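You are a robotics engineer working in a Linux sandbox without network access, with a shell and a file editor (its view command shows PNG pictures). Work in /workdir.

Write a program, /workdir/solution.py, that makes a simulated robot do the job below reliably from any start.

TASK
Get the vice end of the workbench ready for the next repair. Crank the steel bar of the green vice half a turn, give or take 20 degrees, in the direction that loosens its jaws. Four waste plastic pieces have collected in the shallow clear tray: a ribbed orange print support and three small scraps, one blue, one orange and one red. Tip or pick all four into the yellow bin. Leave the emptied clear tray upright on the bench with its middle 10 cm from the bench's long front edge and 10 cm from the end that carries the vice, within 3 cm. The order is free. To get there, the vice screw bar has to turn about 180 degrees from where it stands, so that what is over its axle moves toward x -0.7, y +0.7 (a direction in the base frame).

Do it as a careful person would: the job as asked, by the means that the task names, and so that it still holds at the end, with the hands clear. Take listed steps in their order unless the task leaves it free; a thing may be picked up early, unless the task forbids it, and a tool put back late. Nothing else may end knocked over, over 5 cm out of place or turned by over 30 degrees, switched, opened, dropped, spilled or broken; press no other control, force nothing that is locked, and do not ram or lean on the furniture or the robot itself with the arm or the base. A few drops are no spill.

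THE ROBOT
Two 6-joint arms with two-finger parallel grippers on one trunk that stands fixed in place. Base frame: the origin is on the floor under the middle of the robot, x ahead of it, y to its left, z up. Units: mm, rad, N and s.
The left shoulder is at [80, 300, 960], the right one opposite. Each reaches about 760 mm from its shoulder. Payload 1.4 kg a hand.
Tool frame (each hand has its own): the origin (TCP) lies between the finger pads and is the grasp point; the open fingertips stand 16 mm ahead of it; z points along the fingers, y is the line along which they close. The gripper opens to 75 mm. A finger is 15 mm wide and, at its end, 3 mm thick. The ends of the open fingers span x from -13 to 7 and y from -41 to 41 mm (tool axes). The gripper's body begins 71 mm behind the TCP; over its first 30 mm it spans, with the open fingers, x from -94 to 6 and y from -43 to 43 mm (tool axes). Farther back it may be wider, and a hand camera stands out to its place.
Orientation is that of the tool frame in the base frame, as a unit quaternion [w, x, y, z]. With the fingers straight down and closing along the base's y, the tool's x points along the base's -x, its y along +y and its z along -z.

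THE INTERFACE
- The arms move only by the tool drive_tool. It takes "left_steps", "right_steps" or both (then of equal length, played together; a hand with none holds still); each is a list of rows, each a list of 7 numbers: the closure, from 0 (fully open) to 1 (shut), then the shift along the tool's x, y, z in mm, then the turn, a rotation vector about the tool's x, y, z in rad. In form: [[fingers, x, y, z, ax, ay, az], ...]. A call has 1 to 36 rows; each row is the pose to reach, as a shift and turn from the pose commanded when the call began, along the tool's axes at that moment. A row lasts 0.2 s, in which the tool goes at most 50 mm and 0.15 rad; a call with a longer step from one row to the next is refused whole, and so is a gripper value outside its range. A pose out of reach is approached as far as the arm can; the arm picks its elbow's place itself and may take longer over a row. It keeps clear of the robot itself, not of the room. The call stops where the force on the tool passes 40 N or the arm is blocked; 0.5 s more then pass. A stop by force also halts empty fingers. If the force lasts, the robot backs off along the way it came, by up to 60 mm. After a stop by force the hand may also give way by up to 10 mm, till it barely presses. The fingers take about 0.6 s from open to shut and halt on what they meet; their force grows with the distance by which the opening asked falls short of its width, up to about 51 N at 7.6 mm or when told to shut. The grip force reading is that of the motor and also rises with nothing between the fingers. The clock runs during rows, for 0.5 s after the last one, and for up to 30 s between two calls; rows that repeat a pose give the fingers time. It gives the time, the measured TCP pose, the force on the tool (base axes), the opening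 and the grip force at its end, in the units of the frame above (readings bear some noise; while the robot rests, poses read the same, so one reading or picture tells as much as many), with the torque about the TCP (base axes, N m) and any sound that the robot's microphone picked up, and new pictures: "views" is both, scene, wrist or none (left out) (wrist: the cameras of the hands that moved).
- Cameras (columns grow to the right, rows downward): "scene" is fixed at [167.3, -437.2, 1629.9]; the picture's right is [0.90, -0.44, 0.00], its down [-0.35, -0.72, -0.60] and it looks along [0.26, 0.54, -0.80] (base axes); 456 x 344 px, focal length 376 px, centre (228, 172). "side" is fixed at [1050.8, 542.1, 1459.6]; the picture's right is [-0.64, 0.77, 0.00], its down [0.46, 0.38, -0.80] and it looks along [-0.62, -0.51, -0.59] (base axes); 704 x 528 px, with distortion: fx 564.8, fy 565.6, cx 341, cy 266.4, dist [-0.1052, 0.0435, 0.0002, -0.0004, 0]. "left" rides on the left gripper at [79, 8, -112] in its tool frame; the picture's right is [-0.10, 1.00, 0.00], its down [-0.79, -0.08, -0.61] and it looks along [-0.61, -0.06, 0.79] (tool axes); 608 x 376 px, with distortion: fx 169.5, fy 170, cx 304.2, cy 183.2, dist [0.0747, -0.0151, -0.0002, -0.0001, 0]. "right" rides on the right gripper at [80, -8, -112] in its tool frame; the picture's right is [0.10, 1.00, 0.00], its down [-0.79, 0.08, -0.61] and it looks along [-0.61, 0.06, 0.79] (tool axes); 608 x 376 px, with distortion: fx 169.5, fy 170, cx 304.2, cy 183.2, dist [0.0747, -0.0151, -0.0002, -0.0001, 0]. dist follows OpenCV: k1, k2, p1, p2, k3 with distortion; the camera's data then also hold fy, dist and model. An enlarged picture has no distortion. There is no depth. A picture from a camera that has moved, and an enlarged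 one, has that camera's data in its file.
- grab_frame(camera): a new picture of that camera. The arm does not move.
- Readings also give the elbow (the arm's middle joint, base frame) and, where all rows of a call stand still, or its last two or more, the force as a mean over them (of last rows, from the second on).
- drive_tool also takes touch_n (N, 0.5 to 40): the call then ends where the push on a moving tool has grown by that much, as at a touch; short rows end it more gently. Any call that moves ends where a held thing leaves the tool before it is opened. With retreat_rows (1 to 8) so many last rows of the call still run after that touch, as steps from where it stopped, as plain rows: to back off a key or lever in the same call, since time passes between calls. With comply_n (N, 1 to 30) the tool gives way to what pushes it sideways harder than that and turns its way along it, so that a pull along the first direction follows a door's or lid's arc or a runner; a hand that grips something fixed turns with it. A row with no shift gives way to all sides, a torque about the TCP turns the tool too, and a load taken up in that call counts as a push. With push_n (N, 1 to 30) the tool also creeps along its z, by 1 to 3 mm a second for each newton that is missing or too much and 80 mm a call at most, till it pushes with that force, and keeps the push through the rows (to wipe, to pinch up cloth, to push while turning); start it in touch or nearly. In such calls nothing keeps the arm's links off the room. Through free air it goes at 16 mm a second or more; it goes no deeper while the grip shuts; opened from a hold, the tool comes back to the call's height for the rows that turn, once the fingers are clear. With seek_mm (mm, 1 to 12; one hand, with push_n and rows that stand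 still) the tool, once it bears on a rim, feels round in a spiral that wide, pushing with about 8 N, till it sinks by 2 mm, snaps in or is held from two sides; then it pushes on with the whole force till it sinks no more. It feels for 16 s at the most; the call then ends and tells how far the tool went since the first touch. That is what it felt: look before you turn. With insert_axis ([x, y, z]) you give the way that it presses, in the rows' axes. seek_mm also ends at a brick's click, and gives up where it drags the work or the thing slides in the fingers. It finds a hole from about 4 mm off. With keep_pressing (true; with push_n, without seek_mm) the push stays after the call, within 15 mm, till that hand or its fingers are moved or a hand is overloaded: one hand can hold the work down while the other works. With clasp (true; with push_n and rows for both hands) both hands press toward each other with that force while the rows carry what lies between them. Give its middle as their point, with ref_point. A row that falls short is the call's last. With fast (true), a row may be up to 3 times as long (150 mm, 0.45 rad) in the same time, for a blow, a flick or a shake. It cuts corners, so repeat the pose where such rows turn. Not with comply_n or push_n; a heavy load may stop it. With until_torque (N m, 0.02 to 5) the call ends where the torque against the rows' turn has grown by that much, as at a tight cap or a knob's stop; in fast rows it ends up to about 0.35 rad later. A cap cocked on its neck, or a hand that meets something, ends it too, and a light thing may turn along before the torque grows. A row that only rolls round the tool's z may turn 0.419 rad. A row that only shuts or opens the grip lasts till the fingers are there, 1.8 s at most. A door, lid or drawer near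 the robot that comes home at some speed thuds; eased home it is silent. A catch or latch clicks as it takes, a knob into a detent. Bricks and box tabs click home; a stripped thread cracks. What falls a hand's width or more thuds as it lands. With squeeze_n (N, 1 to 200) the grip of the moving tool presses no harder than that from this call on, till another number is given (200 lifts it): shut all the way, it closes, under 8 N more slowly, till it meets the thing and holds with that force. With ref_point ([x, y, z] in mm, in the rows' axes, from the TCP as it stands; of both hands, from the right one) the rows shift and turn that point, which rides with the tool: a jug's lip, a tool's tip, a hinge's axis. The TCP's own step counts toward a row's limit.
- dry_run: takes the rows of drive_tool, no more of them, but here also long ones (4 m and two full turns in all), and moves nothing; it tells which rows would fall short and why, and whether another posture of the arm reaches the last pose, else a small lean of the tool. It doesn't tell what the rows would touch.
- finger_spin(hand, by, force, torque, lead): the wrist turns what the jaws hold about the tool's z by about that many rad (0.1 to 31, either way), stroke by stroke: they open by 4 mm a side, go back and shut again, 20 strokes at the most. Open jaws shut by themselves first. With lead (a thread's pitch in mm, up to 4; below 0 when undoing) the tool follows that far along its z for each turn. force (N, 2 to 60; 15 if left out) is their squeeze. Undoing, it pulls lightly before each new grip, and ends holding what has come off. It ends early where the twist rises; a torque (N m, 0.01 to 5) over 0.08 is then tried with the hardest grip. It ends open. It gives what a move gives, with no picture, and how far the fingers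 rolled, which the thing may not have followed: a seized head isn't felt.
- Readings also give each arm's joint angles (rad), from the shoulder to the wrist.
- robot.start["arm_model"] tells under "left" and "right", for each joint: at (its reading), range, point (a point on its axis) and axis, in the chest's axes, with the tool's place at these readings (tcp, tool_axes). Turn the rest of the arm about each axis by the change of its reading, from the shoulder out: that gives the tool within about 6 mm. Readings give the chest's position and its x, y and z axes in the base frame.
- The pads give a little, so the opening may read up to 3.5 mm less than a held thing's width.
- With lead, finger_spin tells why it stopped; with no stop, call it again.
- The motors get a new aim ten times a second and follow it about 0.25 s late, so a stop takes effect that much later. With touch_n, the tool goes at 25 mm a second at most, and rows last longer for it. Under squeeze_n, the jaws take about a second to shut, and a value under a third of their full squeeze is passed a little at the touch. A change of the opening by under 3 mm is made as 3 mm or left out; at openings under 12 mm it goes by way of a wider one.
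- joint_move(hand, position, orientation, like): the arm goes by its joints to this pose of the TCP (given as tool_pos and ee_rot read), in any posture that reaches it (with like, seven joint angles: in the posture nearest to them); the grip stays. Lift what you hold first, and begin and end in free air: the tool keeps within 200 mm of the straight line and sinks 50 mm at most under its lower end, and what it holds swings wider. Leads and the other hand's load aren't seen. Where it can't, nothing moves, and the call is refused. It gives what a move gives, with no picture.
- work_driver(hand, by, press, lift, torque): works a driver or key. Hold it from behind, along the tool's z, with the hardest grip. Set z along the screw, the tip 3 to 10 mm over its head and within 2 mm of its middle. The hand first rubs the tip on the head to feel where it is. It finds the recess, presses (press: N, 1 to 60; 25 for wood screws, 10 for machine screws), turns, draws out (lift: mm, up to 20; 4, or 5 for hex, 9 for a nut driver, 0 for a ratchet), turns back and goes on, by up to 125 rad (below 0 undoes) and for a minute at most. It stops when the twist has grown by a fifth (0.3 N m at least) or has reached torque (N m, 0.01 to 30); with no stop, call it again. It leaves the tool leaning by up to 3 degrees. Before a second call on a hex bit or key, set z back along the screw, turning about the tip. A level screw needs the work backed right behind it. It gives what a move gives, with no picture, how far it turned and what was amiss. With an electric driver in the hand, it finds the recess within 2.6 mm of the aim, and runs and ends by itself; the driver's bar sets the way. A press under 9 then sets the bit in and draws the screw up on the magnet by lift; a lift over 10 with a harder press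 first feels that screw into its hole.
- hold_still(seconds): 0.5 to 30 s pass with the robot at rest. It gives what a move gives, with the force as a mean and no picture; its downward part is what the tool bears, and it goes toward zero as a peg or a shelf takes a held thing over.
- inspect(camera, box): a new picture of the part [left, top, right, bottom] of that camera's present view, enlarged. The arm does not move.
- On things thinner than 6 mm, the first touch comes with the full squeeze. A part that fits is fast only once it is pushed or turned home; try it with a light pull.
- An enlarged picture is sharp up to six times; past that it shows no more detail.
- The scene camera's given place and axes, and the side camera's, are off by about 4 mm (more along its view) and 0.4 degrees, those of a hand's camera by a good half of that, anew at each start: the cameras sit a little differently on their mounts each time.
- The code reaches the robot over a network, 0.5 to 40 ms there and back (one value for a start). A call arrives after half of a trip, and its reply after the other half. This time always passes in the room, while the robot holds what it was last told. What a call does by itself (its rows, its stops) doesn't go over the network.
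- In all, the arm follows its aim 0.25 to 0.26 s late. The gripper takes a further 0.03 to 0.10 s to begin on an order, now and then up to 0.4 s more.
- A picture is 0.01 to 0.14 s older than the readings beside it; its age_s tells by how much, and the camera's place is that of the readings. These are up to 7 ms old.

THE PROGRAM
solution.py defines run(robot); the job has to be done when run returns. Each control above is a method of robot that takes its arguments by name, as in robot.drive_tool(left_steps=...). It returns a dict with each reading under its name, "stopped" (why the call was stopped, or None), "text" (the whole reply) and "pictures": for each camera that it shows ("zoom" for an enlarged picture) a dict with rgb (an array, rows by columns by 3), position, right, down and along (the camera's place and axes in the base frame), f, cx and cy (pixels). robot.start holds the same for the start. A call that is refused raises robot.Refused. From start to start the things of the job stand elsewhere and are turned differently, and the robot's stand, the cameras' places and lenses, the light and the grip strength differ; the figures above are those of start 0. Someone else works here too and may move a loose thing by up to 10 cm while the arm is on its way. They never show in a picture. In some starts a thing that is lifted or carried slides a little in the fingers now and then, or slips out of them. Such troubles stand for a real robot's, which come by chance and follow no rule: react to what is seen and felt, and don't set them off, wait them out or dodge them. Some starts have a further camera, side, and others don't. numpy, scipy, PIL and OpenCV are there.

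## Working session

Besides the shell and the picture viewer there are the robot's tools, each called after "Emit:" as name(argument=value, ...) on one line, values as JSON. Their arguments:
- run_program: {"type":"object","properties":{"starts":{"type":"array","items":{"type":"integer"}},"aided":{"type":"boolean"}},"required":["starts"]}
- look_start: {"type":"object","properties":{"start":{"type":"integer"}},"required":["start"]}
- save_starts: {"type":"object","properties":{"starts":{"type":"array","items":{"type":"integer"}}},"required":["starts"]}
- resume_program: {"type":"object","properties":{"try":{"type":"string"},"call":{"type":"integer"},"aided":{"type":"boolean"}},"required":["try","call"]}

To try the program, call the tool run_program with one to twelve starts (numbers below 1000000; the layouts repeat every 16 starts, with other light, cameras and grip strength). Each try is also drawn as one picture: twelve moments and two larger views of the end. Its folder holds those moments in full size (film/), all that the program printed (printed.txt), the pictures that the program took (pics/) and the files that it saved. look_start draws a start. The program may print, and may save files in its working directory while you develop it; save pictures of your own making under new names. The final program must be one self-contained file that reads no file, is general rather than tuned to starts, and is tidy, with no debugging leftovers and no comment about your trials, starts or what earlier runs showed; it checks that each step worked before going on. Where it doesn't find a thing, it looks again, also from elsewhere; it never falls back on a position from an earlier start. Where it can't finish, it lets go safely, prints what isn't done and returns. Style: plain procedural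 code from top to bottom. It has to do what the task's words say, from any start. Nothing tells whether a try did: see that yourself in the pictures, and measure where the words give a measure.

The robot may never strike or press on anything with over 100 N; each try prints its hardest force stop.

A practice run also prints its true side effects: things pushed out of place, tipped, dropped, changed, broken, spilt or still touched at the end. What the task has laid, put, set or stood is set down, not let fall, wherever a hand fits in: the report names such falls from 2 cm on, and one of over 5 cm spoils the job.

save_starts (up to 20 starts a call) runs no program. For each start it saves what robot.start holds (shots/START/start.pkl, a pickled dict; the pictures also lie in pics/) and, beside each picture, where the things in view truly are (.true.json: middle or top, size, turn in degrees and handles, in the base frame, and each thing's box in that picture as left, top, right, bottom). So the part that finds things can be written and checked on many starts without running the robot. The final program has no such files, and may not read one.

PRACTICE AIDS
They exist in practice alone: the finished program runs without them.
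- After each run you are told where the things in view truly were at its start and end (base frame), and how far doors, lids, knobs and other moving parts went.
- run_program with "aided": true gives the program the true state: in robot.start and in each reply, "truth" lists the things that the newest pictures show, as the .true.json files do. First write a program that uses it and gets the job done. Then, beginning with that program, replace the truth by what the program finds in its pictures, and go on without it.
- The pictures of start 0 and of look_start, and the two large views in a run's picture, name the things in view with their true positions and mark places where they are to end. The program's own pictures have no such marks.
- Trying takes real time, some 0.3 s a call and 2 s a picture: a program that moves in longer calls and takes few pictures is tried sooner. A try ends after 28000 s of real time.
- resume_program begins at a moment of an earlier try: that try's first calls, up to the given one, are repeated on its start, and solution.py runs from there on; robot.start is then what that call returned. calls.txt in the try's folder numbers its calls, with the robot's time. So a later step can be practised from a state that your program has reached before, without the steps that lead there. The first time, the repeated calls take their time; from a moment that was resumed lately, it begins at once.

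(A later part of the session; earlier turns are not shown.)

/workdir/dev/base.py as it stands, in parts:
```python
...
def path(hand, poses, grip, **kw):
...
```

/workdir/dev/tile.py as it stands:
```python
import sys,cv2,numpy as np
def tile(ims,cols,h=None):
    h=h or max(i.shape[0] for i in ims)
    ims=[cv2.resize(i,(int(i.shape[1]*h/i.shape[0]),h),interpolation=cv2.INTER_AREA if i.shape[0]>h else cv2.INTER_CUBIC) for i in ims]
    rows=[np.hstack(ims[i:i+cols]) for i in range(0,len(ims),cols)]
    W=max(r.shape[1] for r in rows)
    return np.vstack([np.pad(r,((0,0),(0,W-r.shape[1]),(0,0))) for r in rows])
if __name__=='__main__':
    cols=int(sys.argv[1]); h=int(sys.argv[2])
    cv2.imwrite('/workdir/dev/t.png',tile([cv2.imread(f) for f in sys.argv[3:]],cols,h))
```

View /workdir/runs/024_start1018/film.png

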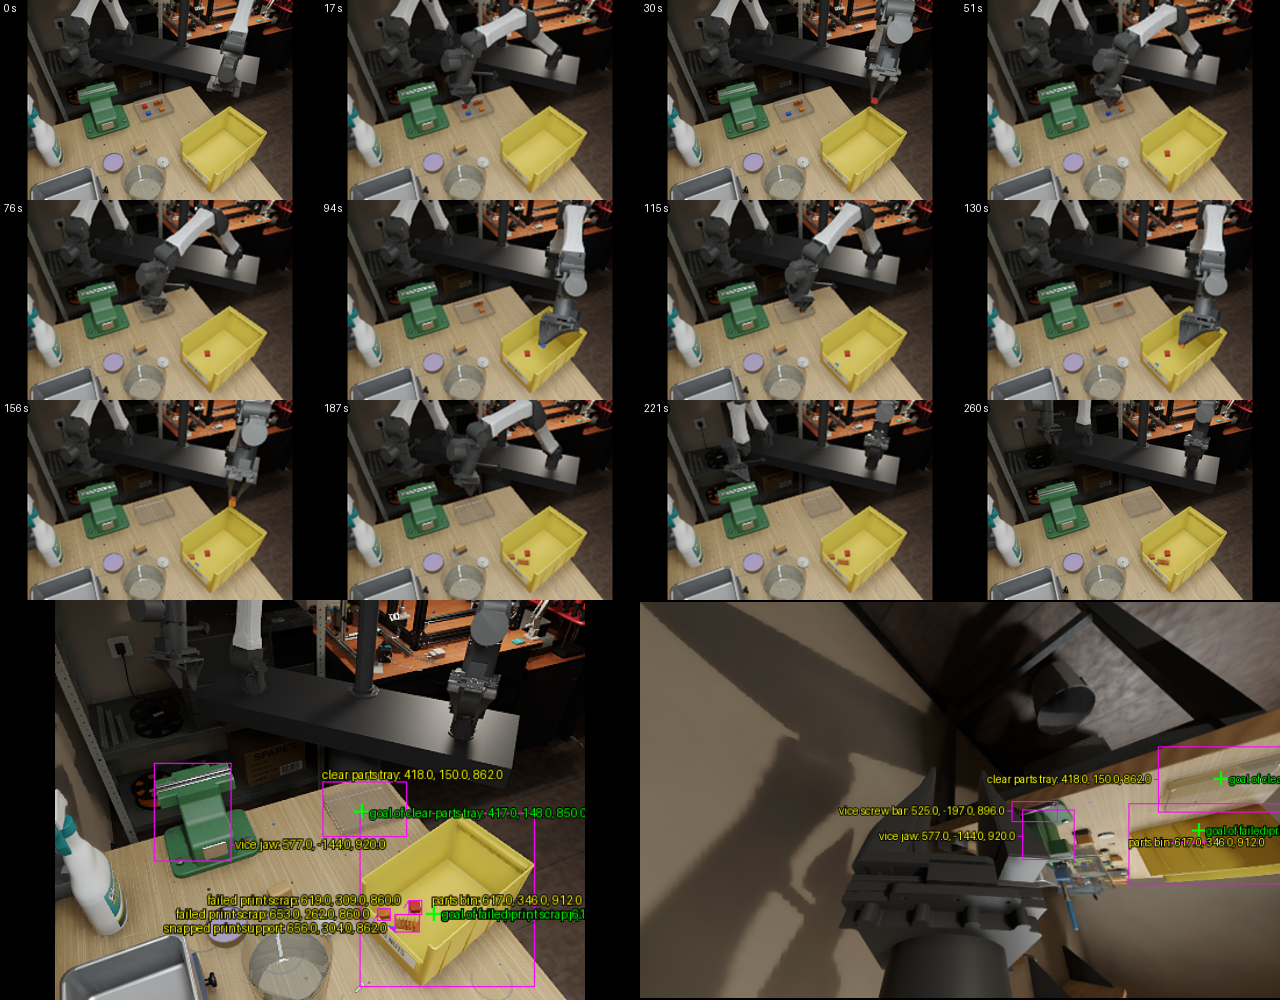

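View /workdir/runs/024_start1015/film.png

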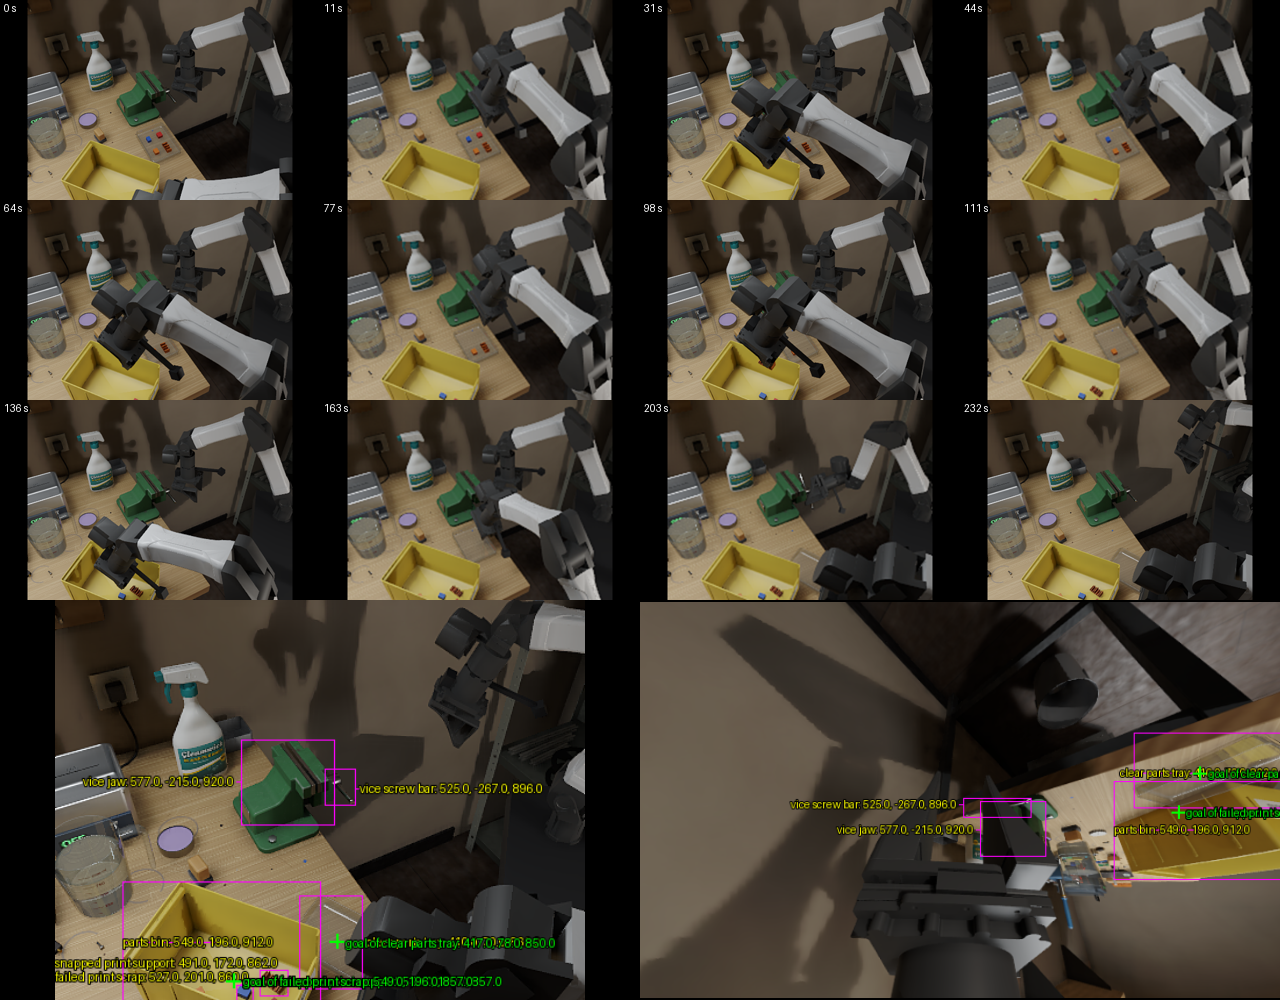

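```bash
cd /workdir && sed -n 24,62p runs/024_start1018/calls.txt | tr '\n' ';'; ls runs/024_start1018/pics | grep png | head -18 | tr '\n' ' '; python - <<'E'
import glob,cv2,sys,numpy as np
sys.path.insert(0,'dev')
from tile import tile
f=[p for p in sorted(glob.glob('runs/024_start1018/pics/*.png')) if 'scene' not in p and 'side' not in p and 'right' not in p][5:11]
print(f)
cv2.imwrite('dev/t.png',tile([cv2.resize(cv2.imread(p),(608,378)) for p in f],3))
E
```

```text
24 33.3 s drive_tool;25 37.6 s drive_tool;26 37.6 s grab_frame;27 38.7 s drive_tool;28 40.2 s drive_tool;29 41.1 s drive_tool;30 45.0 s drive_tool;31 46.0 s hold_still;32 46.0 s inspect;33 48.3 s drive_tool;34 49.8 s drive_tool;35 50.8 s hold_still;36 50.8 s inspect;37 52.7 s drive_tool;38 54.2 s drive_tool;39 56.9 s drive_tool;40 58.0 s drive_tool;41 60.7 s drive_tool;42 61.8 s drive_tool;43 63.3 s drive_tool;44 64.8 s drive_tool;45 66.3 s drive_tool;46 67.3 s hold_still;47 67.3 s inspect;48 69.3 s drive_tool;49 70.8 s drive_tool;50 71.8 s hold_still;51 71.8 s inspect;52 73.4 s drive_tool;53 76.3 s drive_tool;54 78.6 s drive_tool;55 80.3 s drive_tool;56 81.9 s drive_tool;57 84.4 s drive_tool;58 85.3 s drive_tool;59 86.3 s hold_still;60 86.3 s inspect;61 86.4 s grab_frame;62 89.9 s drive_tool;000_left.png 000_right.png 000_scene.png 000_side.png 002_scene.png 005_zoom.png 006_scene.png 009_zoom.png 014_zoom.png 026_zoom.png 027_scene.png 031_scene.png 038_zoom.png 043_zoom.png 056_zoom.png 061_zoom.png 072_zoom.png 073_scene.png ['runs/024_start1018/pics/038_zoom.png', 'runs/024_start1018/pics/043_zoom.png', 'runs/024_start1018/pics/056_zoom.png', 'runs/024_start1018/pics/061_zoom.png', 'runs/024_start1018/pics/072_zoom.png', 'runs/024_start1018/pics/084_zoom.png']
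```

View /workdir/dev/t.png

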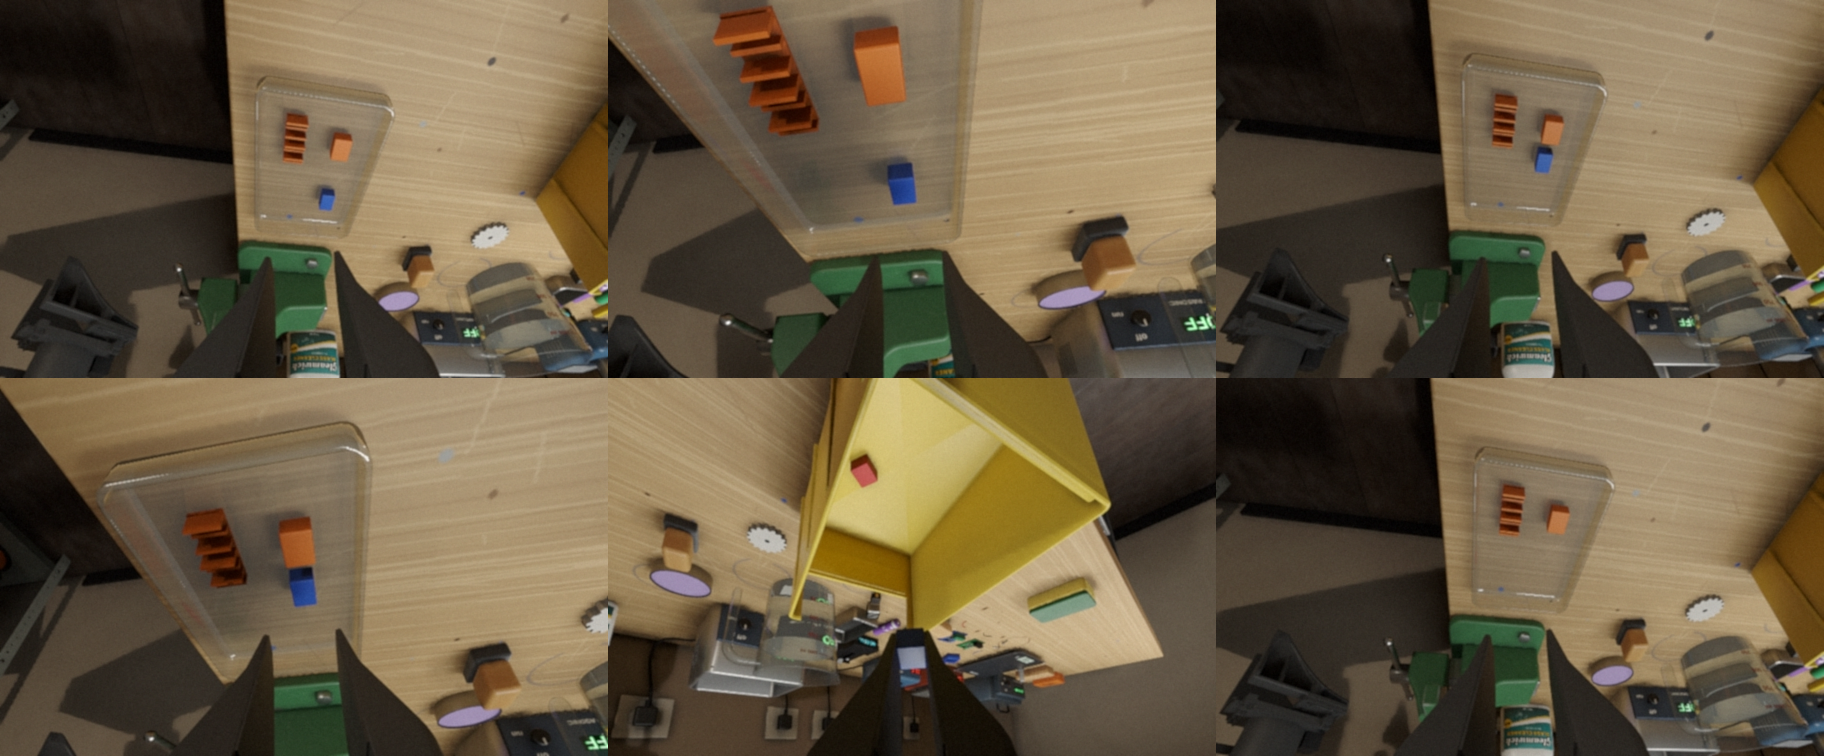

